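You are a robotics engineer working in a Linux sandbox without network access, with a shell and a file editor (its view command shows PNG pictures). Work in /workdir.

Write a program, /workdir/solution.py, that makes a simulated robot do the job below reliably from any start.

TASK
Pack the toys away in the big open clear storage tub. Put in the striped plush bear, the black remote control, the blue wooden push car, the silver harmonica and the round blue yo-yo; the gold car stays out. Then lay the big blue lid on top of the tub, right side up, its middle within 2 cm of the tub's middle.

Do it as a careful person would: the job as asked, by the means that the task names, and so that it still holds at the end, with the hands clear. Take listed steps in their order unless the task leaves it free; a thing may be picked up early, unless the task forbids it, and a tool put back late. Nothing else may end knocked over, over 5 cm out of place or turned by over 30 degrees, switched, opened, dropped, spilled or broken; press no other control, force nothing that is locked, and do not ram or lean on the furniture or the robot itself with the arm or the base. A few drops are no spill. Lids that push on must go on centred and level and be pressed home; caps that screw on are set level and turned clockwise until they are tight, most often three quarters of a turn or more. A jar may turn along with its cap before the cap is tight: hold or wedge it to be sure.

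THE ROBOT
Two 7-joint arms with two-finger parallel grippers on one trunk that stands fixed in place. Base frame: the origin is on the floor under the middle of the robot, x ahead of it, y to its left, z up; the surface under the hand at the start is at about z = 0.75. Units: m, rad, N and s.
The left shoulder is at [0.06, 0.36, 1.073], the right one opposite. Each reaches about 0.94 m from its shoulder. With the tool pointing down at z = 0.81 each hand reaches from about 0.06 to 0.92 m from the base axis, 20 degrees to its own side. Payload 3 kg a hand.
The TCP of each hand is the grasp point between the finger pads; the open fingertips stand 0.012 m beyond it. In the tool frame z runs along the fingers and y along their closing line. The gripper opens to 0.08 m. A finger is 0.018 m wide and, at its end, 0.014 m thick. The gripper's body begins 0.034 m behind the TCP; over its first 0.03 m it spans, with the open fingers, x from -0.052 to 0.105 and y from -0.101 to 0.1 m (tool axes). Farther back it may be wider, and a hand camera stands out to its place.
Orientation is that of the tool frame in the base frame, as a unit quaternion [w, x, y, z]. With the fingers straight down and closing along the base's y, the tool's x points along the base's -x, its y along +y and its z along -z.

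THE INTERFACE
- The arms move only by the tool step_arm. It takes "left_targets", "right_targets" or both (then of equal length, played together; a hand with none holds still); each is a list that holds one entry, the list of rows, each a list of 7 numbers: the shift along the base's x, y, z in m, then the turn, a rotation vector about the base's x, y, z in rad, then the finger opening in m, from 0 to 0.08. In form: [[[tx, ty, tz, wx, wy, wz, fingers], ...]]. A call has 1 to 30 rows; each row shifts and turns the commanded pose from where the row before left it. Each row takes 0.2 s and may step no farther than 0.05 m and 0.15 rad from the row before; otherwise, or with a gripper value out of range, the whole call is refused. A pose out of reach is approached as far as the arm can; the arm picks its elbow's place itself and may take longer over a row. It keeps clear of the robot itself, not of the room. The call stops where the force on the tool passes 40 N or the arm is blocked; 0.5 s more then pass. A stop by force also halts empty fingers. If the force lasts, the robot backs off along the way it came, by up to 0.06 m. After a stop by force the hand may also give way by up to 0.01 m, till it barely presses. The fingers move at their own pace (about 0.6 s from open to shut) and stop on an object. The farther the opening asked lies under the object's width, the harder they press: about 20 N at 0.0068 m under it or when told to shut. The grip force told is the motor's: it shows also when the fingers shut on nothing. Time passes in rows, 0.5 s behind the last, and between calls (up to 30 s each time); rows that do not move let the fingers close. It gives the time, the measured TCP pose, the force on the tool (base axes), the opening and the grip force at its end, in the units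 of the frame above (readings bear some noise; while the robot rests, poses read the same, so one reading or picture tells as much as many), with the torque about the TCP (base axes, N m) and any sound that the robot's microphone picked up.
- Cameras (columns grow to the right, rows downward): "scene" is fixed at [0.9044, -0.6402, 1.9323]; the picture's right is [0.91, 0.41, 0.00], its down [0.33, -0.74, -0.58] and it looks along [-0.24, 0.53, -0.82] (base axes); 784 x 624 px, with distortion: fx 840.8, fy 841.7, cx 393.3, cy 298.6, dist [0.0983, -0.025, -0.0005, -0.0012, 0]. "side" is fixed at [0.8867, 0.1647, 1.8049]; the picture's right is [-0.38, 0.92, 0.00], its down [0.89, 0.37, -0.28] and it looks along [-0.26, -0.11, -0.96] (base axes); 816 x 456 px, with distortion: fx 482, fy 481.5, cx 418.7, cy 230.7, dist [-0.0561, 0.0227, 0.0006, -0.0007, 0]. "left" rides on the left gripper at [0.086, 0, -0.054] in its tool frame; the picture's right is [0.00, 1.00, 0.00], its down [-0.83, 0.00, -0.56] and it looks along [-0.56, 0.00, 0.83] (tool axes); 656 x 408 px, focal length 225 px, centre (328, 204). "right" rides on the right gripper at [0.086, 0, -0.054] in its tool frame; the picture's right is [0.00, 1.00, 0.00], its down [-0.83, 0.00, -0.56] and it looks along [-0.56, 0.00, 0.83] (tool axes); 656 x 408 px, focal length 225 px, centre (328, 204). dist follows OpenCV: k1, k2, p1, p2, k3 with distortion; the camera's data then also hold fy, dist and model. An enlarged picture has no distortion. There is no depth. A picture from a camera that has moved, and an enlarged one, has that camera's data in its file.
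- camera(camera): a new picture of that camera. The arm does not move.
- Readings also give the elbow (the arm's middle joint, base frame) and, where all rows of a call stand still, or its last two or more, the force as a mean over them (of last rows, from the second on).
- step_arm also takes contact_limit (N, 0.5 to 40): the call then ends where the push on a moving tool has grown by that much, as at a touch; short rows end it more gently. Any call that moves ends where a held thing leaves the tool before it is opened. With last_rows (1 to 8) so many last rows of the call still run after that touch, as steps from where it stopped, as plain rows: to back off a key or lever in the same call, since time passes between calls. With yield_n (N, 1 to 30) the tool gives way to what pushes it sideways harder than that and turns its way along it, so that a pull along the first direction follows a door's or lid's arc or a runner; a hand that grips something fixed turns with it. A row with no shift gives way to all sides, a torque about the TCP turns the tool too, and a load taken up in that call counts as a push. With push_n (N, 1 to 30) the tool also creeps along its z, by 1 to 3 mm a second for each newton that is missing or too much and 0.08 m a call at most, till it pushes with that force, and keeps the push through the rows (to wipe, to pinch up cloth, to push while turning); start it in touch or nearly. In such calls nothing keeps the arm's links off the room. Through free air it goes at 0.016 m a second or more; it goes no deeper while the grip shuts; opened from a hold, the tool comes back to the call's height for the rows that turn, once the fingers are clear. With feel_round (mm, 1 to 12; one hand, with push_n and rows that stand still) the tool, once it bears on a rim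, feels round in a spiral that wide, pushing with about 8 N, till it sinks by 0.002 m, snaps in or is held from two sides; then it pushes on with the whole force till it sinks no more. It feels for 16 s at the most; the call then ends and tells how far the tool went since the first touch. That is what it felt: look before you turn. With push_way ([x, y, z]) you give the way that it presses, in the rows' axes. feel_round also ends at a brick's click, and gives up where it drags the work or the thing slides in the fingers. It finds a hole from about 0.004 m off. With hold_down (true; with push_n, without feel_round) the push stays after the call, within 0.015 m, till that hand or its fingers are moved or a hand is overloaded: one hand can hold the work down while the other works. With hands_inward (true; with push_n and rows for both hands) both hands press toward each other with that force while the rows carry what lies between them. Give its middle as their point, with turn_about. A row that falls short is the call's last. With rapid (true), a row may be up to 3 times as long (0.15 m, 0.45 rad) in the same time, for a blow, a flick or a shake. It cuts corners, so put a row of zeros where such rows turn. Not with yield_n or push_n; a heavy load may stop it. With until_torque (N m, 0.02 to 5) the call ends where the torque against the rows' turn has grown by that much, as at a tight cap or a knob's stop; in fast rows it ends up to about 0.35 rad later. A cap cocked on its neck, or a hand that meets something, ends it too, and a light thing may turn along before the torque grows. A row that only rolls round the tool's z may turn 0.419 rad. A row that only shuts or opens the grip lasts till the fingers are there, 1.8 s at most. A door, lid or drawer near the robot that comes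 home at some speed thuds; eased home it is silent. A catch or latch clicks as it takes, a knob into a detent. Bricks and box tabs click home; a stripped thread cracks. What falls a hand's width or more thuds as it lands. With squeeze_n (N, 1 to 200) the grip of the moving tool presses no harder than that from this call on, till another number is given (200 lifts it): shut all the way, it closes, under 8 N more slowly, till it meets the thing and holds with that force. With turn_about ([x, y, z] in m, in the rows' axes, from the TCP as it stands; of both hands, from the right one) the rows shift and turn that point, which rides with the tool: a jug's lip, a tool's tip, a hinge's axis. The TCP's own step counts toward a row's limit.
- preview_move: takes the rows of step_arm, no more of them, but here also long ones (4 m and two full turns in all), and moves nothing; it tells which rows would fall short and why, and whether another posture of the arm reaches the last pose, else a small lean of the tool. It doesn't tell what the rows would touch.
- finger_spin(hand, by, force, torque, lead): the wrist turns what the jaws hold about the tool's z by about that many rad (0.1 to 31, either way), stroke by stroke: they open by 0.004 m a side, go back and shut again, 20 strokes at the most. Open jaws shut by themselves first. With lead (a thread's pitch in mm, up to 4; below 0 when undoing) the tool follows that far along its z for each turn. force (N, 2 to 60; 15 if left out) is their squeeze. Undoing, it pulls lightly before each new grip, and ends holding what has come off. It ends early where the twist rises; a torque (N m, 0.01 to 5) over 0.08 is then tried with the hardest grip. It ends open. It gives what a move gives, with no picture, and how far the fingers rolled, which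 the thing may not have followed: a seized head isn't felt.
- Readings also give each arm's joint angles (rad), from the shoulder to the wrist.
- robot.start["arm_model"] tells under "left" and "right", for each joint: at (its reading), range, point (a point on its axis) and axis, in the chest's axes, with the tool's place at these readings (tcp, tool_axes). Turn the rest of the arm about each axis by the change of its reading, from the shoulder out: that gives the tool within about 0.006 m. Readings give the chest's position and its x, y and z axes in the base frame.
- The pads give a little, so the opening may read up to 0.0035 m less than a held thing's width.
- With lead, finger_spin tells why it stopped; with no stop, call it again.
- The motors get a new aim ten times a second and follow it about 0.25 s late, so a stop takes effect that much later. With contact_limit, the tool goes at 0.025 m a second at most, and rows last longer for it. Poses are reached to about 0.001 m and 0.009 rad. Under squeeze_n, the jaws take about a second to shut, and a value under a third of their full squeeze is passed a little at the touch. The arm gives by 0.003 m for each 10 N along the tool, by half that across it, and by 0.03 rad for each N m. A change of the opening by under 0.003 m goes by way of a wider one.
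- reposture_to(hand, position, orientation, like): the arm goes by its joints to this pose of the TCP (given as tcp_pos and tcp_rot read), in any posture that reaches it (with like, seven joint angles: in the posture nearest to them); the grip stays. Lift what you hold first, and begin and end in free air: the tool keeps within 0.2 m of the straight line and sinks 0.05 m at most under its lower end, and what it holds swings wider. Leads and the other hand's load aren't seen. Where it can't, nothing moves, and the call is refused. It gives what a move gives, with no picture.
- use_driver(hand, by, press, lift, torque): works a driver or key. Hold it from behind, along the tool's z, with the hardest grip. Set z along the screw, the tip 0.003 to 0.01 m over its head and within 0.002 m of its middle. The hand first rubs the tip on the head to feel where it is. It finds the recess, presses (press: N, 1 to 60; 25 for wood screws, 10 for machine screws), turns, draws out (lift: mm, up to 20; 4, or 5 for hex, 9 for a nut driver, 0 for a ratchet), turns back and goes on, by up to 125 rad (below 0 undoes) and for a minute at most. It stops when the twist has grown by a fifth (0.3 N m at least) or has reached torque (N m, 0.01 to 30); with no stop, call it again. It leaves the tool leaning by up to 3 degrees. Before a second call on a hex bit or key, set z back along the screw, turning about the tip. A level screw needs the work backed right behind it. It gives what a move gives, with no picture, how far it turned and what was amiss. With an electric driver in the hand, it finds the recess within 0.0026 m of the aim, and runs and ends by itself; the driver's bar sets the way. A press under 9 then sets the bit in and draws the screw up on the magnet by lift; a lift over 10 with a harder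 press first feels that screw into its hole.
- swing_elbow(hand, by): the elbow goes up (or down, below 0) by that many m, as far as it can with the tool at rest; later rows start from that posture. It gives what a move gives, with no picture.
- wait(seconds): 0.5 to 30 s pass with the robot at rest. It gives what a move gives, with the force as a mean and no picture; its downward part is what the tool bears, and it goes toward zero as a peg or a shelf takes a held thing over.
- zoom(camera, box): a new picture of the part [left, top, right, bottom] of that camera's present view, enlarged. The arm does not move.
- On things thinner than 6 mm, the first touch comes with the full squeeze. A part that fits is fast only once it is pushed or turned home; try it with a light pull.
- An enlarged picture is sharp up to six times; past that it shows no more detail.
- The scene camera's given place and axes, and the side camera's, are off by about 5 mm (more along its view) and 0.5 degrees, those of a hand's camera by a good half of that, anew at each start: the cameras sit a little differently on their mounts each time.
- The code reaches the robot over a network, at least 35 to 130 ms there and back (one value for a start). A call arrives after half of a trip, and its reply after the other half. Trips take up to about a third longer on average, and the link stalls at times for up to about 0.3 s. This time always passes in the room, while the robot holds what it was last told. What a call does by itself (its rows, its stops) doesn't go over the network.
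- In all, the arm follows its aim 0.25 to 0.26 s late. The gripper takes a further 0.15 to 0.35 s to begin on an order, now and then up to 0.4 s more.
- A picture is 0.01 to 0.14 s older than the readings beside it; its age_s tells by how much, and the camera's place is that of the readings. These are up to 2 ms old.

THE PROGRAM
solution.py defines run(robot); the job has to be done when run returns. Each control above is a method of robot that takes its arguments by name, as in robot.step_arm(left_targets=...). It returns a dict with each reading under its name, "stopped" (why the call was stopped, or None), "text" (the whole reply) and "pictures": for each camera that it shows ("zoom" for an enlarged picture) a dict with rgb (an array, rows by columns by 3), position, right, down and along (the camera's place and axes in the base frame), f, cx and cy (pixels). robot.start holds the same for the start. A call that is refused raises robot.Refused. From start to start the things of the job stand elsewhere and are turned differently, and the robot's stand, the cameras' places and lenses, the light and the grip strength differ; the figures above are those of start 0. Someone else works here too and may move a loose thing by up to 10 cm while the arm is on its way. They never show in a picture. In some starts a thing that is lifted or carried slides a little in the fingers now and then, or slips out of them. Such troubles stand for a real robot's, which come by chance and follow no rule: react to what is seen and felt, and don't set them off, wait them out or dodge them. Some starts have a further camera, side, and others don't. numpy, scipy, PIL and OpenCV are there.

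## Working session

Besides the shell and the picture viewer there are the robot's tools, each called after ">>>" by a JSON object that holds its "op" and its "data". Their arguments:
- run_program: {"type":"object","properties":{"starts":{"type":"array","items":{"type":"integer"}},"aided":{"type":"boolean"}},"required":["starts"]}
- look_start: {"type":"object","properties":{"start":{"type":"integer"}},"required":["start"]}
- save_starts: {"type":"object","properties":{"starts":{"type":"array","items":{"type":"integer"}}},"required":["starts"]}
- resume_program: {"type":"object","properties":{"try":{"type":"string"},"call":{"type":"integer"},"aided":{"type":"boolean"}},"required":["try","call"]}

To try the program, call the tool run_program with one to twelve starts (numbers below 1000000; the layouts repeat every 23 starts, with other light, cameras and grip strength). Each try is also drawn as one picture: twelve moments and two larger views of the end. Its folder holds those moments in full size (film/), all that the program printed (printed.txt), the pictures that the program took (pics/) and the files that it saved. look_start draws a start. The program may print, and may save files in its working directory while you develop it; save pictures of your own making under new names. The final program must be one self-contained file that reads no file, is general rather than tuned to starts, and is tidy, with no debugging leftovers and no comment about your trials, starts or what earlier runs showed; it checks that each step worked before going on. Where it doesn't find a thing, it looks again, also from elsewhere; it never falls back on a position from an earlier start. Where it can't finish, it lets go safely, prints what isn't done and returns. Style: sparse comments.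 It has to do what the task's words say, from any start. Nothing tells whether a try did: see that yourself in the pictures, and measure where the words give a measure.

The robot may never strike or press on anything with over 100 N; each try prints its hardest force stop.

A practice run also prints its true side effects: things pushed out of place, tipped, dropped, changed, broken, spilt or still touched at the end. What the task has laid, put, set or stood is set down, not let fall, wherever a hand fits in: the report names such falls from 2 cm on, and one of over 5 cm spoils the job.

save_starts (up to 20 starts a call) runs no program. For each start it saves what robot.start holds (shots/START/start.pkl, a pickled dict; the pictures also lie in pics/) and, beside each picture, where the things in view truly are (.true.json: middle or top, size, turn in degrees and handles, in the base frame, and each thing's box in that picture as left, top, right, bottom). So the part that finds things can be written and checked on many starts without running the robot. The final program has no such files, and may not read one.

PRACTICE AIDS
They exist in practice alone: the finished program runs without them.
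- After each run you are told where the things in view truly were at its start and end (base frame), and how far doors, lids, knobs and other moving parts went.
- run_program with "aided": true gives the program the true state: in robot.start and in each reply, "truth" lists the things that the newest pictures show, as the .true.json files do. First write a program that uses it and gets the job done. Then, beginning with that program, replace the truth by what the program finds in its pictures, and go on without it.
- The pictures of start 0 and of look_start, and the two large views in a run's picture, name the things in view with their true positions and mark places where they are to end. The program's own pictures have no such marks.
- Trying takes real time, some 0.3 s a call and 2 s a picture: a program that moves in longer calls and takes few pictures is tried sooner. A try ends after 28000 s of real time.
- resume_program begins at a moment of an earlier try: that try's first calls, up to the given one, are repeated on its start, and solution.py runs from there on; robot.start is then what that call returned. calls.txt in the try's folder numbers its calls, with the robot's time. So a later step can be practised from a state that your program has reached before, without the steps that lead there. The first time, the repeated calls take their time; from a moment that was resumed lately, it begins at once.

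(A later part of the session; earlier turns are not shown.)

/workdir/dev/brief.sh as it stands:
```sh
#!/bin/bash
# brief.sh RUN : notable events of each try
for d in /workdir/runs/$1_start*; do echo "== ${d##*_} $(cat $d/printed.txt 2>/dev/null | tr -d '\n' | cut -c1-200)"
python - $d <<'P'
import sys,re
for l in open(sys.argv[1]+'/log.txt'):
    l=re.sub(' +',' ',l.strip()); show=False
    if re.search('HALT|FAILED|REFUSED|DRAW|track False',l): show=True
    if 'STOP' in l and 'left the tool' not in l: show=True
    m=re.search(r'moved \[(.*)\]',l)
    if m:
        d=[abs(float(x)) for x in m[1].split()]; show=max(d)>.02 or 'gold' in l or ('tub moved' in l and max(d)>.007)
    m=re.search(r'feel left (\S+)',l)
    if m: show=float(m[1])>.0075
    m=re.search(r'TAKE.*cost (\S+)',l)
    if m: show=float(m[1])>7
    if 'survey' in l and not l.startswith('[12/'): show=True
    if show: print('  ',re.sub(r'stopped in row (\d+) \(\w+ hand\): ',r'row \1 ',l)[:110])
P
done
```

>>> {"op": "run_program", "data": {"starts": [71,73,74,75,77,78,79,80,84,85,87,88], "aided": true}}

```text
start 71: the program ran to its end; ended at 434 s after 196 calls; force stops 0; side effects: none; picture: runs/013_start71/film.png
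truly, at the start (base frame, m): striped plush bear middle [0.601, -0.147, 0.78]; clear storage tub middle [0.49, 0.112, 0.804], turned -90.0 degrees; blue wooden push car middle [0.583, 0.287, 0.785], turned 173.0 degrees; black remote control middle [0.696, -0.261, 0.765], turned 154.0 degrees; yo-yo middle [0.67, 0.163, 0.768], turned -131.0 degrees; harmonica middle [0.679, 0.059, 0.76], turned -82.0 degrees; blue tub lid middle [0.37, -0.208, 0.757], turned -90.0 degrees; front push car wheels middle [0.545, 0.292, 0.766], turned to 0.0 degrees (shut 0.0, open 360.0); rear push car wheels middle [0.621, 0.282, 0.766], turned to 0.0 degrees (shut 0.0, open 360.0); battery middle [0.56, 0.435, 0.761], turned 3.0 degrees; battery middle [0.56, 0.47, 0.761], turned 0.0 degrees; white battery tray middle [0.56, 0.47, 0.757], turned -90.0 degrees; battery middle [0.56, 0.505, 0.761], turned -3.0 degrees
truly, at the end (base frame, m): striped plush bear middle [0.433, 0.109, 0.784]; clear storage tub middle [0.493, 0.112, 0.804], turned -90.0 degrees; blue wooden push car middle [0.552, 0.116, 0.789], turned -86.0 degrees; black remote control middle [0.505, 0.142, 0.769], turned -84.0 degrees; yo-yo middle [0.489, 0.056, 0.772], turned -40.0 degrees; harmonica middle [0.502, 0.161, 0.795], turned -90.0 degrees; blue tub lid middle [0.493, 0.111, 0.857], turned -89.0 degrees; sponge middle [0.55, 0.645, 0.766]; plastic cup middle [0.675, 0.67, 0.8], turned -90.0 degrees; battery middle [0.56, 0.505, 0.761], turned -3.0 degrees; battery middle [0.56, 0.47, 0.761], turned 0.0 degrees; white battery tray middle [0.56, 0.47, 0.757], turned -90.0 degrees; battery middle [0.56, 0.435, 0.761], turned 3.0 degrees; surface spray bottle trigger middle [0.844, 0.67, 0.93], turned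 to -0.0 degrees (shut 0.0, open 20.0); rear axle middle [0.663, -0.45, 0.765], turned to -0.0 degrees (shut 0.0, open 360.0); small steel screwdriver middle [0.69, -0.553, 0.754], turned -149.0 degrees
truly, parts that move: front push car wheels turns from 0 (shut) to 360 (open) degrees: 0 at the start, -4 to 20.1 on the way, 16 at the end; rear push car wheels turns from 0 (shut) to 360 (open) degrees: 0 at the start, -14.8 to 0 on the way, -13.2 at the end; orange forward key slides from 0 (shut) to 2 (open) mm: -0 at the start, -0 to -0 on the way, -0 at the end; rear axle turns from 0 (shut) to 360 (open) degrees: -0 at the start, -0 to -0 on the way, -0 at the end; left car door turns from 0 (shut) to 60 (open) degrees: 0 at the start, 0 to 0 on the way, 0 at the end; black reverse key slides from 0 (shut) to 2 (open) mm: -0 at the start, -0 to -0 on the way, -0 at the end; clear pencil case lid turns from 0 (shut) to 110 (open) degrees: 134.7 at the start, 134.7 to 134.7 on the way, 134.7 at the end; left front wheel turns from 0 (shut) to 360 (open) degrees: 0 at the start, 0 to 0 on the way, 0 at the end

start 73: the program ran to its end; ended at 442 s after 174 calls; force stops 0; side effects: none; picture: runs/013_start73/film.png
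truly, at the start (base frame, m): striped plush bear middle [0.641, -0.208, 0.78]; clear storage tub middle [0.473, 0.134, 0.804], turned 76.0 degrees; blue wooden push car middle [0.737, 0.199, 0.785], turned 168.0 degrees; black remote control middle [0.858, -0.032, 0.765], turned -159.0 degrees; yo-yo middle [0.713, 0.036, 0.768], turned 165.0 degrees; harmonica middle [0.854, 0.082, 0.76], turned 149.0 degrees; blue tub lid middle [0.404, -0.19, 0.757], turned -90.0 degrees; battery middle [0.56, 0.385, 0.761], turned 3.0 degrees; front push car wheels middle [0.7, 0.207, 0.766], turned to 0.0 degrees (shut 0.0, open 360.0); battery middle [0.56, 0.42, 0.761], turned 0.0 degrees; white battery tray middle [0.56, 0.42, 0.757], turned -90.0 degrees; battery middle [0.56, 0.455, 0.761], turned -3.0 degrees; kitchen scale tare button middle [0.729, 0.42, 0.769], slid to -0.0 (shut 0.0, open 0.002); rear push car wheels middle [0.774, 0.191, 0.766], turned to 0.0 degrees (shut 0.0, open 360.0)
truly, at the end (base frame, m): striped plush bear middle [0.493, 0.194, 0.785]; clear storage tub middle [0.471, 0.133, 0.804], turned 76.0 degrees; blue wooden push car middle [0.455, 0.078, 0.789], turned 162.0 degrees; black remote control middle [0.447, 0.135, 0.769], turned -18.0 degrees; yo-yo middle [0.479, 0.129, 0.822], turned 95.0 degrees; harmonica middle [0.436, 0.137, 0.795], turned -14.0 degrees; blue tub lid middle [0.47, 0.133, 0.857], turned -104.0 degrees; sponge middle [0.55, 0.595, 0.766]; plastic cup middle [0.675, 0.62, 0.8], turned -90.0 degrees; battery middle [0.56, 0.455, 0.761], turned -3.0 degrees; surface spray bottle trigger middle [0.844, 0.62, 0.93], turned to -0.0 degrees (shut 0.0, open 20.0); battery middle [0.56, 0.42, 0.761], turned 0.0 degrees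; white battery tray middle [0.56, 0.42, 0.757], turned -90.0 degrees; battery middle [0.56, 0.385, 0.761], turned 3.0 degrees; rear axle middle [0.697, -0.432, 0.765], turned to -0.0 degrees (shut 0.0, open 360.0); small steel screwdriver middle [0.724, -0.535, 0.754], turned -149.0 degrees
truly, parts that move: front push car wheels turns from 0 (shut) to 360 (open) degrees: 0 at the start, -20.4 to 0 on the way, -20.4 at the end; kitchen scale tare button slides from 0 (shut) to 2 (open) mm: -0 at the start, -0 to -0 on the way, -0 at the end; rear push car wheels turns from 0 (shut) to 360 (open) degrees: 0 at the start, -27.1 to 0 on the way, -27.1 at the end; rear axle turns from 0 (shut) to 360 (open) degrees: -0 at the start, -0 to -0 on the way, -0 at the end; left car door turns from 0 (shut) to 60 (open) degrees: 0 at the start, 0 to 0 on the way, 0 at the end; clear pencil case lid turns from 0 (shut) to 110 (open) degrees: 134.7 at the start, 134.7 to 134.7 on the way, 134.7 at the end; left front wheel turns from 0 (shut) to 360 (open) degrees: 0 at the start, 0 to 0 on the way, 0 at the end; black reverse key slides from 0 (shut) to 2 (open) mm: -0 at the start, -0 to -0 on the way, -0 at the end

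start 74: the program ran to its end; ended at 392 s after 166 calls; force stops 0; side effects: none; picture: runs/013_start74/film.png
truly, at the start (base frame, m): striped plush bear middle [0.647, -0.083, 0.78]; clear storage tub middle [0.513, 0.163, 0.804], turned -4.0 degrees; blue wooden push car middle [0.777, 0.265, 0.785], turned -119.0 degrees; black remote control middle [0.643, -0.251, 0.765], turned -85.0 degrees; yo-yo middle [0.774, 0.149, 0.768], turned 30.0 degrees; harmonica middle [0.83, 0.037, 0.76], turned -58.0 degrees; blue tub lid middle [0.414, -0.19, 0.757], turned -90.0 degrees; orange forward key middle [0.625, -0.22, 0.767], slid to -0.0 (shut 0.0, open 0.002); battery middle [0.56, 0.385, 0.761], turned 3.0 degrees; left car door middle [0.765, -0.398, 0.779], turned to 0.0 degrees (shut 0.0, open 60.0); clear pencil case middle [0.867, -0.186, 0.76], turned -90.0 degrees; clear pencil case lid middle [0.931, -0.186, 0.791], turned to 134.7 degrees (shut 0.0, open 110.0); battery middle [0.56, 0.42, 0.761], turned 0.0 degrees; white battery tray middle [0.56, 0.42, 0.757], turned -90.0 degrees; gold toy car middle [0.76, -0.431, 0.781], turned -89.0 degrees; rear axle middle [0.708, -0.432, 0.765], turned to -0.0 degrees (shut 0.0, open 360.0)
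truly, at the end (base frame, m): striped plush bear middle [0.577, 0.157, 0.785]; clear storage tub middle [0.508, 0.162, 0.804], turned -4.0 degrees; blue wooden push car middle [0.451, 0.158, 0.789], turned -94.0 degrees; black remote control middle [0.502, 0.142, 0.769], turned 83.0 degrees; yo-yo middle [0.513, 0.227, 0.772], turned -80.0 degrees; harmonica middle [0.505, 0.124, 0.795], turned -95.0 degrees; blue tub lid middle [0.508, 0.162, 0.857], turned -95.0 degrees; sponge middle [0.55, 0.595, 0.766]; plastic cup middle [0.675, 0.62, 0.8], turned -90.0 degrees; battery middle [0.56, 0.455, 0.761], turned -3.0 degrees; battery middle [0.56, 0.42, 0.761], turned 0.0 degrees; white battery tray middle [0.56, 0.42, 0.757], turned -90.0 degrees; battery middle [0.56, 0.385, 0.761], turned 3.0 degrees; rear axle middle [0.708, -0.432, 0.765], turned to -0.0 degrees (shut 0.0, open 360.0); small steel screwdriver middle [0.735, -0.535, 0.754], turned -149.0 degrees; right car door middle [0.766, -0.465, 0.779], turned to 0.0 degrees (shut 0.0, open 60.0)
truly, parts that move: orange forward key slides from 0 (shut) to 2 (open) mm: -0 at the start, -0 to -0 on the way, -0 at the end; left car door turns from 0 (shut) to 60 (open) degrees: 0 at the start, 0 to 0 on the way, 0 at the end; clear pencil case lid turns from 0 (shut) to 110 (open) degrees: 134.7 at the start, 134.7 to 134.7 on the way, 134.7 at the end; rear axle turns from 0 (shut) to 360 (open) degrees: -0 at the start, -0 to -0 on the way, -0 at the end; front push car wheels turns from 0 (shut) to 360 (open) degrees: 0 at the start, -4.7 to 0 on the way, -4.1 at the end; kitchen scale tare button slides from 0 (shut) to 2 (open) mm: -0 at the start, -0 to -0 on the way, -0 at the end; black reverse key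 slides from 0 (shut) to 2 (open) mm: -0 at the start, -0 to -0 on the way, -0 at the end; rear push car wheels turns from 0 (shut) to 360 (open) degrees: 0 at the start, -9.4 to 0 on the way, -9.4 at the end

start 75: the program ran to its end; ended at 494 s after 223 calls; force stops 0; side effects: none; picture: runs/013_start75/film.png
truly, at the start (base frame, m): striped plush bear middle [0.601, -0.128, 0.78]; clear storage tub middle [0.47, 0.224, 0.804], turned -83.0 degrees; blue wooden push car middle [0.718, 0.311, 0.785], turned 81.0 degrees; black remote control middle [0.74, -0.226, 0.765], turned 79.0 degrees; yo-yo middle [0.867, 0.026, 0.768], turned -90.0 degrees; harmonica middle [0.713, 0.006, 0.76], turned 92.0 degrees; blue tub lid middle [0.337, -0.14, 0.757], turned -90.0 degrees; left car door middle [0.687, -0.348, 0.779], turned to 0.0 degrees (shut 0.0, open 60.0); rear axle middle [0.63, -0.382, 0.765], turned to -0.0 degrees (shut 0.0, open 360.0); gold toy car middle [0.682, -0.381, 0.781], turned -89.0 degrees; right car door middle [0.688, -0.415, 0.779], turned to 0.0 degrees (shut 0.0, open 60.0); left front wheel middle [0.734, -0.344, 0.765], turned to 0.0 degrees (shut 0.0, open 360.0); small steel screwdriver middle [0.657, -0.485, 0.754], turned -149.0 degrees
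truly, at the end (base frame, m): striped plush bear middle [0.468, 0.284, 0.784]; clear storage tub middle [0.469, 0.224, 0.804], turned -83.0 degrees; blue wooden push car middle [0.485, 0.175, 0.789], turned 7.0 degrees; black remote control middle [0.503, 0.226, 0.769], turned 6.0 degrees; yo-yo middle [0.397, 0.224, 0.772], turned -128.0 degrees; harmonica middle [0.514, 0.225, 0.795], turned 15.0 degrees; blue tub lid middle [0.469, 0.224, 0.857], turned -83.0 degrees; sponge middle [0.55, 0.645, 0.766]; plastic cup middle [0.675, 0.67, 0.8], turned -90.0 degrees; battery middle [0.56, 0.505, 0.761], turned -3.0 degrees; battery middle [0.56, 0.47, 0.761], turned 0.0 degrees; white battery tray middle [0.56, 0.47, 0.757], turned -90.0 degrees; battery middle [0.56, 0.435, 0.761], turned 3.0 degrees; surface spray bottle trigger middle [0.844, 0.67, 0.93], turned to -0.0 degrees (shut 0.0, open 20.0); small steel screwdriver middle [0.657, -0.485, 0.754], turned -149.0 degrees; right car door middle [0.688, -0.415, 0.779], turned to 0.0 degrees (shut 0.0, open 60.0)
truly, parts that move: left car door turns from 0 (shut) to 60 (open) degrees: 0 at the start, 0 to 0 on the way, 0 at the end; rear axle turns from 0 (shut) to 360 (open) degrees: -0 at the start, -0 to -0 on the way, -0 at the end; right car door turns from 0 (shut) to 60 (open) degrees: 0 at the start, 0 to 0 on the way, 0 at the end; left front wheel turns from 0 (shut) to 360 (open) degrees: 0 at the start, 0 to 0 on the way, 0 at the end; rear push car wheels turns from 0 (shut) to 360 (open) degrees: 0 at the start, -153.5 to 4.6 on the way, -152.2 at the end; front push car wheels turns from 0 (shut) to 360 (open) degrees: 0 at the start, -95.9 to 4.6 on the way, -95.9 at the end; clear pencil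 case lid turns from 0 (shut) to 110 (open) degrees: 134.7 at the start, 134.7 to 134.7 on the way, 134.7 at the end; kitchen scale tare button slides from 0 (shut) to 2 (open) mm: -0 at the start, -0 to -0 on the way, -0 at the end

start 77: the program ran to its end; ended at 508 s after 230 calls; force stops 0; side effects: none; picture: runs/013_start77/film.png
truly, at the start (base frame, m): striped plush bear middle [0.591, -0.215, 0.78]; clear storage tub middle [0.49, 0.226, 0.804], turned -90.0 degrees; blue wooden push car middle [0.847, 0.36, 0.785], turned -32.0 degrees; black remote control middle [0.758, -0.196, 0.765], turned 4.0 degrees; yo-yo middle [0.862, 0.082, 0.768], turned 140.0 degrees; harmonica middle [0.678, 0.052, 0.76], turned 108.0 degrees; blue tub lid middle [0.37, -0.094, 0.757], turned -90.0 degrees; left car door middle [0.72, -0.302, 0.779], turned to 0.0 degrees (shut 0.0, open 60.0); gold toy car middle [0.715, -0.335, 0.781], turned -89.0 degrees; rear axle middle [0.663, -0.336, 0.765], turned to -0.0 degrees (shut 0.0, open 360.0); left front wheel middle [0.767, -0.298, 0.765], turned to 0.0 degrees (shut 0.0, open 360.0); right car door middle [0.721, -0.369, 0.779], turned to 0.0 degrees (shut 0.0, open 60.0); battery middle [0.56, 0.435, 0.761], turned 3.0 degrees; battery middle [0.56, 0.47, 0.761], turned 0.0 degrees; white battery tray middle [0.56, 0.47, 0.757], turned -90.0 degrees; battery middle [0.56, 0.505, 0.761], turned -3.0 degrees
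truly, at the end (base frame, m): striped plush bear middle [0.497, 0.163, 0.786]; clear storage tub middle [0.492, 0.23, 0.804], turned -90.0 degrees; blue wooden push car middle [0.498, 0.288, 0.789], turned 0.0 degrees; black remote control middle [0.52, 0.231, 0.769], turned 177.0 degrees; yo-yo middle [0.431, 0.228, 0.772], turned -24.0 degrees; harmonica middle [0.525, 0.234, 0.795], turned -1.0 degrees; blue tub lid middle [0.491, 0.235, 0.865], turned -93.0 degrees; sponge middle [0.55, 0.645, 0.766]; plastic cup middle [0.675, 0.67, 0.8], turned -90.0 degrees; battery middle [0.56, 0.505, 0.761], turned -3.0 degrees; battery middle [0.56, 0.47, 0.761], turned 0.0 degrees; white battery tray middle [0.56, 0.47, 0.757], turned -90.0 degrees; battery middle [0.56, 0.435, 0.761], turned 3.0 degrees; surface spray bottle trigger middle [0.844, 0.67, 0.93], turned to -0.0 degrees (shut 0.0, open 20.0); kitchen scale tare button middle [0.729, 0.47, 0.769], slid to -0.0 (shut 0.0, open 0.002); small steel screwdriver middle [0.691, -0.44, 0.754], turned -149.0 degrees
truly, parts that move: left car door turns from 0 (shut) to 60 (open) degrees: 0 at the start, 0 to 0 on the way, 0 at the end; rear axle turns from 0 (shut) to 360 (open) degrees: -0 at the start, -0 to -0 on the way, -0 at the end; left front wheel turns from 0 (shut) to 360 (open) degrees: 0 at the start, 0 to 0 on the way, 0 at the end; right car door turns from 0 (shut) to 60 (open) degrees: 0 at the start, 0 to 0 on the way, 0 at the end; orange forward key slides from 0 (shut) to 2 (open) mm: -0 at the start, -0 to -0 on the way, -0 at the end; black reverse key slides from 0 (shut) to 2 (open) mm: -0 at the start, -0 to -0 on the way, -0 at the end; clear pencil case lid turns from 0 (shut) to 110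 (open) degrees: 134.7 at the start, 134.7 to 135.3 on the way, 135.3 at the end; rear push car wheels turns from 0 (shut) to 360 (open) degrees: 0 at the start, -23.2 to 0 on the way, -23.2 at the end

start 78: the program ran to its end; ended at 492 s after 217 calls; force stops 0; side effects: none; picture: runs/013_start78/film.png
truly, at the start (base frame, m): striped plush bear middle [0.675, -0.039, 0.78]; clear storage tub middle [0.453, 0.13, 0.804], turned -90.0 degrees; blue wooden push car middle [0.676, 0.138, 0.785], turned 18.0 degrees; black remote control middle [0.651, -0.29, 0.765], turned -177.0 degrees; yo-yo middle [0.791, 0.268, 0.768], turned -146.0 degrees; harmonica middle [0.835, 0.084, 0.76], turned -133.0 degrees; blue tub lid middle [0.333, -0.19, 0.757], turned -90.0 degrees; orange forward key middle [0.683, -0.272, 0.767], slid to -0.0 (shut 0.0, open 0.002); battery middle [0.56, 0.385, 0.761], turned 3.0 degrees; battery middle [0.56, 0.42, 0.761], turned 0.0 degrees; left car door middle [0.684, -0.398, 0.779], turned to 0.0 degrees (shut 0.0, open 60.0); white battery tray middle [0.56, 0.42, 0.757], turned -90.0 degrees; battery middle [0.56, 0.455, 0.761], turned -3.0 degrees; kitchen scale tare button middle [0.729, 0.42, 0.769], slid to -0.0 (shut 0.0, open 0.002); left front wheel middle [0.731, -0.394, 0.765], turned to 0.0 degrees (shut 0.0, open 360.0); gold toy car middle [0.679, -0.431, 0.781], turned -89.0 degrees
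truly, at the end (base frame, m): striped plush bear middle [0.456, 0.068, 0.785]; clear storage tub middle [0.454, 0.133, 0.804], turned -90.0 degrees; blue wooden push car middle [0.465, 0.187, 0.789], turned 3.0 degrees; black remote control middle [0.49, 0.136, 0.769], turned 180.0 degrees; yo-yo middle [0.384, 0.136, 0.772], turned -165.0 degrees; harmonica middle [0.493, 0.133, 0.795], turned -180.0 degrees; blue tub lid middle [0.451, 0.137, 0.865], turned -91.0 degrees; sponge middle [0.55, 0.595, 0.766]; battery middle [0.56, 0.455, 0.761], turned -3.0 degrees; small steel screwdriver middle [0.654, -0.535, 0.754], turned -149.0 degrees; battery middle [0.56, 0.42, 0.761], turned 0.0 degrees; right car door middle [0.685, -0.465, 0.779], turned to 0.0 degrees (shut 0.0, open 60.0); rear axle middle [0.627, -0.432, 0.765], turned to -0.0 degrees (shut 0.0, open 360.0); white battery tray middle [0.56, 0.42, 0.757], turned -90.0 degrees; gold toy car middle [0.679, -0.431, 0.781], turned -89.0 degrees; battery middle [0.56, 0.385, 0.761], turned 3.0 degrees
truly, parts that move: orange forward key slides from 0 (shut) to 2 (open) mm: -0 at the start, -0 to -0 on the way, -0 at the end; left car door turns from 0 (shut) to 60 (open) degrees: 0 at the start, 0 to 0 on the way, 0 at the end; kitchen scale tare button slides from 0 (shut) to 2 (open) mm: -0 at the start, -0 to -0 on the way, -0 at the end; left front wheel turns from 0 (shut) to 360 (open) degrees: 0 at the start, 0 to 0 on the way, 0 at the end; rear push car wheels turns from 0 (shut) to 360 (open) degrees: -0 at the start, -12.1 to 0.4 on the way, -11.1 at the end; rear axle turns from 0 (shut) to 360 (open) degrees: -0 at the start, -0 to -0 on the way, -0 at the end; front push car wheels turns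 from 0 (shut) to 360 (open) degrees: -0 at the start, -0 to 7.9 on the way, 5.6 at the end; black reverse key slides from 0 (shut) to 2 (open) mm: -0 at the start, -0 to -0 on the way, -0 at the end

start 79: the program ran to its end; ended at 431 s after 178 calls; force stops 0; side effects: none; picture: runs/013_start79/film.png
truly, at the start (base frame, m): striped plush bear middle [0.593, -0.158, 0.78]; clear storage tub middle [0.525, 0.224, 0.804], turned 124.0 degrees; blue wooden push car middle [0.932, 0.156, 0.785], turned 108.0 degrees; black remote control middle [0.805, -0.13, 0.765], turned -145.0 degrees; yo-yo middle [0.791, 0.248, 0.768], turned 71.0 degrees; harmonica middle [0.832, 0.085, 0.76], turned 45.0 degrees; blue tub lid middle [0.383, -0.14, 0.757], turned -90.0 degrees; battery middle [0.61, 0.435, 0.761], turned 3.0 degrees; battery middle [0.61, 0.47, 0.761], turned 0.0 degrees; white battery tray middle [0.61, 0.47, 0.757], turned -90.0 degrees; battery middle [0.61, 0.505, 0.761], turned -3.0 degrees; black reverse key middle [0.799, -0.117, 0.766], slid to -0.0 (shut 0.0, open 0.002); orange forward key middle [0.823, -0.098, 0.767], slid to -0.0 (shut 0.0, open 0.002); kitchen scale tare button middle [0.779, 0.47, 0.769], slid to -0.0 (shut 0.0, open 0.002); left car door middle [0.733, -0.348, 0.779], turned to 0.0 degrees (shut 0.0, open 60.0); rear axle middle [0.676, -0.382, 0.765], turned to -0.0 degrees (shut 0.0, open 360.0)
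truly, at the end (base frame, m): striped plush bear middle [0.562, 0.174, 0.786]; clear storage tub middle [0.522, 0.229, 0.804], turned 124.0 degrees; blue wooden push car middle [0.481, 0.273, 0.789], turned 38.0 degrees; black remote control middle [0.499, 0.215, 0.769], turned 35.0 degrees; yo-yo middle [0.575, 0.262, 0.772], turned -82.0 degrees; harmonica middle [0.501, 0.215, 0.795], turned -151.0 degrees; blue tub lid middle [0.522, 0.229, 0.857], turned -52.0 degrees; sponge middle [0.6, 0.645, 0.766]; battery middle [0.61, 0.505, 0.761], turned -3.0 degrees; battery middle [0.61, 0.47, 0.761], turned 0.0 degrees; plastic cup middle [0.725, 0.67, 0.8], turned -90.0 degrees; white battery tray middle [0.61, 0.47, 0.757], turned -90.0 degrees; battery middle [0.61, 0.435, 0.761], turned 3.0 degrees; small steel screwdriver middle [0.703, -0.485, 0.754], turned -149.0 degrees; surface spray bottle trigger middle [0.894, 0.67, 0.93], turned to -0.0 degrees (shut 0.0, open 20.0); right car door middle [0.734, -0.415, 0.779], turned to 0.0 degrees (shut 0.0, open 60.0)
truly, parts that move: black reverse key slides from 0 (shut) to 2 (open) mm: -0 at the start, -0 to -0 on the way, -0 at the end; orange forward key slides from 0 (shut) to 2 (open) mm: -0 at the start, -0 to -0 on the way, -0 at the end; kitchen scale tare button slides from 0 (shut) to 2 (open) mm: -0 at the start, -0 to -0 on the way, -0 at the end; left car door turns from 0 (shut) to 60 (open) degrees: 0 at the start, 0 to 0 on the way, 0 at the end; rear axle turns from 0 (shut) to 360 (open) degrees: -0 at the start, -0 to -0 on the way, -0 at the end; left front wheel turns from 0 (shut) to 360 (open) degrees: 0 at the start, 0 to 0 on the way, 0 at the end; right car door turns from 0 (shut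) to 60 (open) degrees: 0 at the start, 0 to 0 on the way, 0 at the end; front push car wheels turns from 0 (shut) to 360 (open) degrees: 0 at the start, -1.8 to 32 on the way, 32 at the end

start 80: the program ran to its end; ended at 830 s after 394 calls; force stops 0; side effects: none; picture: runs/013_start80/film.png
truly, at the start (base frame, m): striped plush bear middle [0.609, -0.372, 0.78]; clear storage tub middle [0.486, 0.017, 0.804], turned 16.0 degrees; blue wooden push car middle [0.621, 0.271, 0.785], turned -50.0 degrees; black remote control middle [0.737, -0.197, 0.765], turned 44.0 degrees; yo-yo middle [0.779, 0.081, 0.768], turned 19.0 degrees; harmonica middle [0.859, 0.01, 0.76], turned -6.0 degrees; blue tub lid middle [0.37, -0.275, 0.757], turned -90.0 degrees; front push car wheels middle [0.646, 0.242, 0.766], turned to -0.0 degrees (shut 0.0, open 360.0); rear push car wheels middle [0.596, 0.3, 0.766], turned to -0.0 degrees (shut 0.0, open 360.0); left car door middle [0.72, -0.482, 0.779], turned to 0.0 degrees (shut 0.0, open 60.0)
truly, at the end (base frame, m): striped plush bear middle [0.541, 0.029, 0.786]; clear storage tub middle [0.476, 0.014, 0.804], turned 16.0 degrees; blue wooden push car middle [0.424, -0.009, 0.789], turned -76.0 degrees; black remote control middle [0.482, -0.013, 0.769], turned 109.0 degrees; yo-yo middle [0.482, 0.081, 0.772], turned -97.0 degrees; harmonica middle [0.476, -0.028, 0.795], turned 105.0 degrees; blue tub lid middle [0.476, 0.014, 0.857], turned -73.0 degrees; plastic cup middle [0.675, 0.62, 0.8], turned -90.0 degrees; battery middle [0.56, 0.455, 0.761], turned -3.0 degrees; right car door middle [0.721, -0.549, 0.779], turned to 0.0 degrees (shut 0.0, open 60.0); battery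 middle [0.56, 0.42, 0.761], turned 0.0 degrees; gold toy car middle [0.715, -0.515, 0.781], turned -89.0 degrees; white battery tray middle [0.56, 0.42, 0.757], turned -90.0 degrees; small steel screwdriver middle [0.69, -0.62, 0.754], turned -149.0 degrees; left car door middle [0.72, -0.482, 0.779], turned to 0.0 degrees (shut 0.0, open 60.0); battery middle [0.56, 0.385, 0.761], turned 3.0 degrees
truly, parts that move: front push car wheels turns from 0 (shut) to 360 (open) degrees: -0 at the start, -0 to 26.5 on the way, 25 at the end; rear push car wheels turns from 0 (shut) to 360 (open) degrees: -0 at the start, -0 to 23.7 on the way, 22.2 at the end; left car door turns from 0 (shut) to 60 (open) degrees: 0 at the start, 0 to 0 on the way, 0 at the end; kitchen scale tare button slides from 0 (shut) to 2 (open) mm: -0 at the start, -0 to -0 on the way, -0 at the end; rear axle turns from 0 (shut) to 360 (open) degrees: -0 at the start, -0 to -0 on the way, -0 at the end; orange forward key slides from 0 (shut) to 2 (open) mm: -0 at the start, -0 to -0 on the way, -0 at the end; clear pencil case lid turns from 0 (shut) to 110 (open) degrees: 134.7 at the start, 134.7 to 134.7 on the way, 134.7 at the end; right car door turns from 0 (shut) to 60 (open) degrees: 0 at the start, 0 to 0 on the way, 0 at the end
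Stopped, because the lid is not gripped. Not in place: lid

start 84: the program ran to its end; ended at 589 s after 264 calls; force stops 0; side effects: none; picture: runs/013_start84/film.png
truly, at the start (base frame, m): striped plush bear middle [0.655, 0.007, 0.78]; clear storage tub middle [0.528, 0.23, 0.804], turned -90.0 degrees; blue wooden push car middle [0.922, 0.136, 0.785], turned -122.0 degrees; black remote control middle [0.796, -0.189, 0.765], turned -23.0 degrees; yo-yo middle [0.869, -0.039, 0.768], turned -92.0 degrees; harmonica middle [0.719, 0.172, 0.76], turned 40.0 degrees; blue tub lid middle [0.408, -0.09, 0.757], turned -90.0 degrees; rear axle middle [0.701, -0.332, 0.765], turned to -0.0 degrees (shut 0.0, open 360.0); orange forward key middle [0.76, -0.191, 0.767], slid to -0.0 (shut 0.0, open 0.002); left car door middle [0.758, -0.298, 0.779], turned to 0.0 degrees (shut 0.0, open 60.0); battery middle [0.66, 0.485, 0.761], turned 3.0 degrees; gold toy car middle [0.753, -0.331, 0.781], turned -89.0 degrees; black reverse key middle [0.789, -0.202, 0.766], slid to -0.0 (shut 0.0, open 0.002); battery middle [0.66, 0.52, 0.761], turned 0.0 degrees; right car door middle [0.759, -0.365, 0.779], turned to 0.0 degrees (shut 0.0, open 60.0)
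truly, at the end (base frame, m): striped plush bear middle [0.596, 0.233, 0.786]; clear storage tub middle [0.528, 0.229, 0.804], turned -90.0 degrees; blue wooden push car middle [0.47, 0.237, 0.789], turned 87.0 degrees; black remote control middle [0.524, 0.26, 0.769], turned -91.0 degrees; yo-yo middle [0.537, 0.167, 0.772], turned -27.0 degrees; harmonica middle [0.524, 0.264, 0.795], turned 90.0 degrees; blue tub lid middle [0.528, 0.229, 0.857], turned -90.0 degrees; battery middle [0.66, 0.555, 0.761], turned -3.0 degrees; sponge middle [0.65, 0.695, 0.766]; battery middle [0.66, 0.52, 0.761], turned 0.0 degrees; white battery tray middle [0.66, 0.52, 0.757], turned -90.0 degrees; battery middle [0.66, 0.485, 0.761], turned 3.0 degrees; plastic cup middle [0.775, 0.72, 0.8], turned -90.0 degrees; small steel screwdriver middle [0.728, -0.435, 0.754], turned -149.0 degrees; kitchen scale tare button middle [0.829, 0.52, 0.769], slid to -0.0 (shut 0.0, open 0.002)
truly, parts that move: rear axle turns from 0 (shut) to 360 (open) degrees: -0 at the start, -0 to -0 on the way, -0 at the end; orange forward key slides from 0 (shut) to 2 (open) mm: -0 at the start, -0 to -0 on the way, -0 at the end; left car door turns from 0 (shut) to 60 (open) degrees: 0 at the start, 0 to 0 on the way, 0 at the end; black reverse key slides from 0 (shut) to 2 (open) mm: -0 at the start, -0 to -0 on the way, -0 at the end; right car door turns from 0 (shut) to 60 (open) degrees: 0 at the start, 0 to 0 on the way, 0 at the end; left front wheel turns from 0 (shut) to 360 (open) degrees: 0 at the start, 0 to 0 on the way, 0 at the end; front push car wheels turns from 0 (shut) to 360 (open) degrees: 0 at the start, -9 to 1.4 on the way, -5.1 at the end; rear push car wheels turns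 from 0 (shut) to 360 (open) degrees: 0 at the start, -0.9 to 3.9 on the way, 3.9 at the end

start 85: the program ran to its end; ended at 440 s after 217 calls; force stops 0; side effects: none; picture: runs/013_start85/film.png
truly, at the start (base frame, m): striped plush bear middle [0.587, -0.162, 0.78]; clear storage tub middle [0.556, 0.192, 0.804], turned 172.0 degrees; blue wooden push car middle [0.773, 0.149, 0.785], turned 87.0 degrees; black remote control middle [0.756, -0.26, 0.765], turned -6.0 degrees; yo-yo middle [0.896, 0.031, 0.768], turned 78.0 degrees; harmonica middle [0.768, -0.097, 0.76], turned 129.0 degrees; blue tub lid middle [0.37, -0.23, 0.757], turned -90.0 degrees; orange forward key middle [0.722, -0.272, 0.767], slid to -0.0 (shut 0.0, open 0.002); left car door middle [0.72, -0.437, 0.779], turned to 0.0 degrees (shut 0.0, open 60.0); black reverse key middle [0.753, -0.274, 0.766], slid to -0.0 (shut 0.0, open 0.002); rear axle middle [0.663, -0.471, 0.765], turned to -0.0 degrees (shut 0.0, open 360.0); gold toy car middle [0.715, -0.47, 0.781], turned -89.0 degrees; battery middle [0.56, 0.385, 0.761], turned 3.0 degrees; right car door middle [0.721, -0.504, 0.779], turned to 0.0 degrees (shut 0.0, open 60.0); left front wheel middle [0.767, -0.433, 0.765], turned to 0.0 degrees (shut 0.0, open 360.0); rear push car wheels middle [0.771, 0.111, 0.766], turned to 0.0 degrees (shut 0.0, open 360.0)
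truly, at the end (base frame, m): striped plush bear middle [0.624, 0.183, 0.785]; clear storage tub middle [0.556, 0.192, 0.804], turned 172.0 degrees; blue wooden push car middle [0.5, 0.195, 0.789], turned -100.0 degrees; black remote control middle [0.548, 0.168, 0.769], turned 83.0 degrees; yo-yo middle [0.913, 0.018, 0.768], turned 89.0 degrees; harmonica middle [0.544, 0.153, 0.795], turned 81.0 degrees; blue tub lid middle [0.37, -0.23, 0.757], turned -90.0 degrees; sponge middle [0.55, 0.595, 0.766]; plastic cup middle [0.675, 0.62, 0.8], turned -90.0 degrees; battery middle [0.56, 0.455, 0.761], turned -3.0 degrees; surface spray bottle trigger middle [0.844, 0.62, 0.93], turned to -0.0 degrees (shut 0.0, open 20.0); rear axle middle [0.663, -0.471, 0.765], turned to -0.0 degrees (shut 0.0, open 360.0); battery middle [0.56, 0.42, 0.761], turned 0.0 degrees; right car door middle [0.721, -0.504, 0.779], turned to 0.0 degrees (shut 0.0, open 60.0); white battery tray middle [0.56, 0.42, 0.757], turned -90.0 degrees; small steel screwdriver middle [0.69, -0.575, 0.754], turned -149.0 degrees
truly, parts that move: orange forward key slides from 0 (shut) to 2 (open) mm: -0 at the start, -0 to -0 on the way, -0 at the end; left car door turns from 0 (shut) to 60 (open) degrees: 0 at the start, 0 to 0 on the way, 0 at the end; black reverse key slides from 0 (shut) to 2 (open) mm: -0 at the start, -0 to -0 on the way, -0 at the end; rear axle turns from 0 (shut) to 360 (open) degrees: -0 at the start, -0 to -0 on the way, -0 at the end; right car door turns from 0 (shut) to 60 (open) degrees: 0 at the start, 0 to 0 on the way, 0 at the end; left front wheel turns from 0 (shut) to 360 (open) degrees: 0 at the start, 0 to 0 on the way, 0 at the end; rear push car wheels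 turns from 0 (shut) to 360 (open) degrees: 0 at the start, -15.4 to 11.3 on the way, -13.2 at the end; front push car wheels turns from 0 (shut) to 360 (open) degrees: 0 at the start, -17.7 to 7.3 on the way, -11.9 at the end
Stopped, because there is no way to grip the yo-yo. Not in place: yo-yo, lid

start 87: the program ran to its end; ended at 617 s after 271 calls; force stops 0; side effects: none; picture: runs/013_start87/film.png
truly, at the start (base frame, m): striped plush bear middle [0.646, -0.153, 0.78]; clear storage tub middle [0.471, 0.121, 0.804], turned 60.0 degrees; blue wooden push car middle [0.899, 0.225, 0.785], turned -146.0 degrees; black remote control middle [0.771, -0.352, 0.765], turned 5.0 degrees; yo-yo middle [0.701, 0.213, 0.768], turned -158.0 degrees; harmonica middle [0.876, 0.047, 0.76], turned -172.0 degrees; blue tub lid middle [0.401, -0.19, 0.757], turned -90.0 degrees; battery middle [0.56, 0.385, 0.761], turned 3.0 degrees; battery middle [0.56, 0.42, 0.761], turned 0.0 degrees; white battery tray middle [0.56, 0.42, 0.757], turned -90.0 degrees; battery middle [0.56, 0.455, 0.761], turned -3.0 degrees; kitchen scale tare button middle [0.729, 0.42, 0.769], slid to -0.0 (shut 0.0, open 0.002); sponge middle [0.55, 0.595, 0.766]; kitchen scale middle [0.815, 0.475, 0.759], turned -90.0 degrees; plastic cup middle [0.675, 0.62, 0.8], turned -90.0 degrees; surface spray bottle trigger middle [0.844, 0.62, 0.93], turned to -0.0 degrees (shut 0.0, open 20.0)
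truly, at the end (base frame, m): striped plush bear middle [0.41, 0.148, 0.785]; clear storage tub middle [0.471, 0.12, 0.804], turned 60.0 degrees; blue wooden push car middle [0.516, 0.088, 0.789], turned -121.0 degrees; black remote control middle [0.46, 0.096, 0.769], turned 59.0 degrees; yo-yo middle [0.505, 0.179, 0.772], turned 66.0 degrees; harmonica middle [0.455, 0.087, 0.795], turned 60.0 degrees; blue tub lid middle [0.473, 0.118, 0.863], turned -116.0 degrees; sponge middle [0.55, 0.595, 0.766]; plastic cup middle [0.675, 0.62, 0.8], turned -90.0 degrees; battery middle [0.56, 0.455, 0.761], turned -3.0 degrees; surface spray bottle trigger middle [0.844, 0.62, 0.93], turned to -0.0 degrees (shut 0.0, open 20.0); battery middle [0.56, 0.42, 0.761], turned 0.0 degrees; white battery tray middle [0.56, 0.42, 0.757], turned -90.0 degrees; battery middle [0.56, 0.385, 0.761], turned 3.0 degrees; rear axle middle [0.698, -0.438, 0.765], turned to 6.9 degrees (shut 0.0, open 360.0); small steel screwdriver middle [0.722, -0.535, 0.754], turned -149.0 degrees
truly, parts that move: kitchen scale tare button slides from 0 (shut) to 2 (open) mm: -0 at the start, -0 to -0 on the way, -0 at the end; surface spray bottle trigger turns from 0 (shut) to 20 (open) degrees: -0 at the start, -0 to -0 on the way, -0 at the end; rear axle turns from 0 (shut) to 360 (open) degrees: -0 at the start, -0 to 6.9 on the way, 6.9 at the end; orange forward key slides from 0 (shut) to 2 (open) mm: -0 at the start, -0 to 0.7 on the way, -0 at the end; left car door turns from 0 (shut) to 60 (open) degrees: 0 at the start, 0 to 0 on the way, -0 at the end; black reverse key slides from 0 (shut) to 2 (open) mm: -0 at the start, -0 to -0 on the way, -0 at the end; front push car wheels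 turns from 0 (shut) to 360 (open) degrees: 0 at the start, 0 to 95.2 on the way, 94.7 at the end; clear pencil case lid turns from 0 (shut) to 110 (open) degrees: 134.7 at the start, 134.7 to 134.7 on the way, 134.7 at the end

start 88: the program ran to its end; ended at 444 s after 196 calls; force stops 0; side effects: none; picture: runs/013_start88/film.png
truly, at the start (base frame, m): striped plush bear middle [0.609, -0.276, 0.78]; clear storage tub middle [0.454, 0.13, 0.804], turned -90.0 degrees; blue wooden push car middle [0.626, 0.071, 0.785], turned -108.0 degrees; black remote control middle [0.743, -0.233, 0.765], turned -60.0 degrees; yo-yo middle [0.855, -0.012, 0.768], turned 80.0 degrees; harmonica middle [0.622, -0.091, 0.76], turned 54.0 degrees; blue tub lid middle [0.334, -0.19, 0.757], turned -90.0 degrees; rear push car wheels middle [0.638, 0.107, 0.766], turned to 0.0 degrees (shut 0.0, open 360.0); front push car wheels middle [0.614, 0.035, 0.766], turned to 0.0 degrees (shut 0.0, open 360.0); battery middle [0.56, 0.385, 0.761], turned 3.0 degrees; battery middle [0.56, 0.42, 0.761], turned 0.0 degrees; white battery tray middle [0.56, 0.42, 0.757], turned -90.0 degrees; battery middle [0.56, 0.455, 0.761], turned -3.0 degrees; kitchen scale tare button middle [0.729, 0.42, 0.769], slid to -0.0 (shut 0.0, open 0.002); orange forward key middle [0.712, -0.213, 0.767], slid to -0.0 (shut 0.0, open 0.002); left car door middle [0.685, -0.398, 0.779], turned to 0.0 degrees (shut 0.0, open 60.0)
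truly, at the end (base frame, m): striped plush bear middle [0.455, 0.198, 0.784]; clear storage tub middle [0.454, 0.129, 0.804], turned -90.0 degrees; blue wooden push car middle [0.465, 0.081, 0.789], turned -2.0 degrees; black remote control middle [0.49, 0.125, 0.769], turned 180.0 degrees; yo-yo middle [0.399, 0.136, 0.772], turned -82.0 degrees; harmonica middle [0.501, 0.125, 0.795], turned 0.0 degrees; blue tub lid middle [0.454, 0.121, 0.865], turned -90.0 degrees; sponge middle [0.55, 0.595, 0.766]; plastic cup middle [0.675, 0.62, 0.8], turned -90.0 degrees; battery middle [0.56, 0.455, 0.761], turned -3.0 degrees; surface spray bottle trigger middle [0.844, 0.62, 0.93], turned to -0.0 degrees (shut 0.0, open 20.0); small steel screwdriver middle [0.655, -0.535, 0.754], turned -149.0 degrees; right car door middle [0.686, -0.465, 0.779], turned to 0.0 degrees (shut 0.0, open 60.0); battery middle [0.56, 0.42, 0.761], turned 0.0 degrees; rear axle middle [0.628, -0.432, 0.765], turned to -0.0 degrees (shut 0.0, open 360.0); white battery tray middle [0.56, 0.42, 0.757], turned -90.0 degrees
truly, parts that move: rear push car wheels turns from 0 (shut) to 360 (open) degrees: 0 at the start, -1.2 to 0.9 on the way, 0.9 at the end; front push car wheels turns from 0 (shut) to 360 (open) degrees: 0 at the start, -11.9 to 0 on the way, -9.5 at the end; kitchen scale tare button slides from 0 (shut) to 2 (open) mm: -0 at the start, -0 to -0 on the way, -0 at the end; orange forward key slides from 0 (shut) to 2 (open) mm: -0 at the start, -0 to -0 on the way, -0 at the end; left car door turns from 0 (shut) to 60 (open) degrees: 0 at the start, 0 to 0 on the way, 0 at the end; rear axle turns from 0 (shut) to 360 (open) degrees: -0 at the start, -0 to -0 on the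 way, -0 at the end; black reverse key slides from 0 (shut) to 2 (open) mm: -0 at the start, -0 to -0 on the way, -0 at the end; left front wheel turns from 0 (shut) to 360 (open) degrees: 0 at the start, 0 to 0 on the way, 0 at the end
```

```bash
cd /workdir; dev/brief.sh 013 | cut -c1-100
```

```text
== start71 
   [93/28] DRAW [0.059 0.001 0. ] 0.004
   [163/47] feel left 0.011
   [185/55] feel left 0.009
== start73 
   [41/15] TAKE remote control right cost 14.633 grip (0.046 0.000 False) lean [ -2. -18.]
   [49/17] DRAW [-0.112 0.002 0. ] 0.026
== start74 
   [40/16] t 94 black remote control moved [ 0.059 -0.063 0.001] tilt 0
   [41/16] feel left 0.021
   [41/16] HALT the fingers do not get round the remote control
== start75 
   [65/22] HALT row 9 the held thing left the tool; the commanded pose is now the measured o
   [134/39] DRAW [-0.069 0.105 0. ] 0.004
   [173/50] HALT row 8 the held thing left the tool; the commanded pose is now the measured o
== start77 
   [49/17] HALT row 10 the held thing left the tool; the commanded pose is now the measured
   [68/22] t 146 black remote control moved [-0.04 0.055 0.001] tilt 0
   [73/24] HALT the remote control is not where it was
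   [94/30] HALT row 9 the held thing left the tool; the commanded pose is now the measured
   [218/59] track False tub e[1 9] y-3
   [219/59] feel left 0.014
   [222/60] track False tub e[0 8] y-2
== start78 
   [72/22] HALT row 9 the held thing left the tool; the commanded pose is now the measured o
   [117/34] HALT row 12 the held thing left the tool; the commanded pose is now the measured
   [182/53] feel left 0.013
   [208/61] feel left 0.013
== start79 
   [72/22] DRAW [-0.203 -0.116 0. ] 0.036
   [169/47] feel left 0.008
== start80 Stopped, because the lid is not gripped. Not in place: lid
   [96/27] DRAW [-0.118 -0.112 0. ] 0.004
   [177/45] track False tub e[-6 -3] y-1
   [177/45] HALT the tub is not where it was
   [211/54] feel left 0.010
   [224/58] HALT the lid lies otherwise
   [235/61] HALT the lid lies otherwise
   [246/65] t 567 clear storage tub moved [-0.008 0. 0. ] tilt 0
   [256/68] feel left 0.016
   [268/72] HALT the lid lies otherwise
   [284/77] HALT the lid is not gripped
   [309/84] HALT the lid is not gripped
   [333/90] HALT the lid is not gripped
   [363/97] HALT the lid is not gripped
   [381/103] HALT the lid is not gripped
== start84 
   [67/22] DRAW [-0.132 -0.026 0. ] 0.004
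   [106/33] DRAW [ 0.052 -0.022 0. ] 0.004
   [141/43] t 320 yo-yo moved [0.025 0.054 0. ] tilt 0
   [146/45] HALT the yo-yo is not where it was
   [160/49] TAKE yo-yo left cost 7.535 grip (0.016 0.000 False) lean [-12. -37.]
   [167/51] HALT the yo-yo is not gripped
   [181/55] HALT there is no way to grip the yo-yo
   [189/59] TAKE yo-yo left cost 7.652 grip (0.016 0.000 False) lean [-15. -43.]
   [196/61] DRAW [-0.11 -0.11 0. ] 0.004
   [256/76] track False tub e[-2 2] y1
== start85 Stopped, because there is no way to grip the yo-yo. Not in place: yo-yo, lid
   [101/30] TAKE yo-yo left cost 16.005 grip (0.016 0.000 False) lean [ -5. -38.]
   [106/31] STOP row 16 the arm was blocked (forearm on something outside); the commanded pose is no
   [106/31] feel left 0.035
   [106/31] HALT the fingers do not get round the yo-yo
   [119/35] TAKE yo-yo left cost 7.624 grip (0.016 0.000 False) lean [-27. -27.]
   [126/37] DRAW [-0.107 0.059 0. ] 0.029
   [127/37] HALT row 4 the held thing left the tool; the commanded pose is now the measured o
   [144/41] HALT there is no way to grip the yo-yo
   [152/45] HALT there is no way to grip the yo-yo
   [160/49] HALT there is no way to grip the yo-yo
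   [168/53] HALT there is no way to grip the yo-yo
   [176/57] HALT there is no way to grip the yo-yo
   [184/61] HALT there is no way to grip the yo-yo
   [192/65] HALT there is no way to grip the yo-yo
   [200/69] HALT there is no way to grip the yo-yo
   [208/73] HALT there is no way to grip the yo-yo
== start87 
   [44/17] DRAW [-0.042 0.074 0. ] 0.032
   [66/22] t 151 black remote control moved [-0.052 -0.006 0. ] tilt 0
   [67/22] t 156 black remote control moved [-0.03 -0.003 0. ] tilt 0
   [72/24] HALT the remote control is not where it was
   [120/35] DRAW [-0.079 0.025 0. ] 0.414
   [122/35] HALT the arm fell short
   [144/41] HALT row 20 the held thing left the tool; the commanded pose is now the measured
   [186/53] DRAW [-0.11 0.045 0. ] 0.017
   [187/53] t 436 harmonica moved [-0.063 0.024 -0.001] tilt 0
   [187/53] HALT row 16 the held thing left the tool; the commanded pose is now the measured
   [258/72] feel left 0.013
== start88 
   [97/28] HALT row 8 the held thing left the tool; the commanded pose is now the measured o
   [170/47] feel left 0.014
   [194/58] survey tub e[-3 1] y0 bear e[-5 0 3] y2 t3/None s0.57 cont e[-4 1 3] y0 t5/0 s0.55 car e
```

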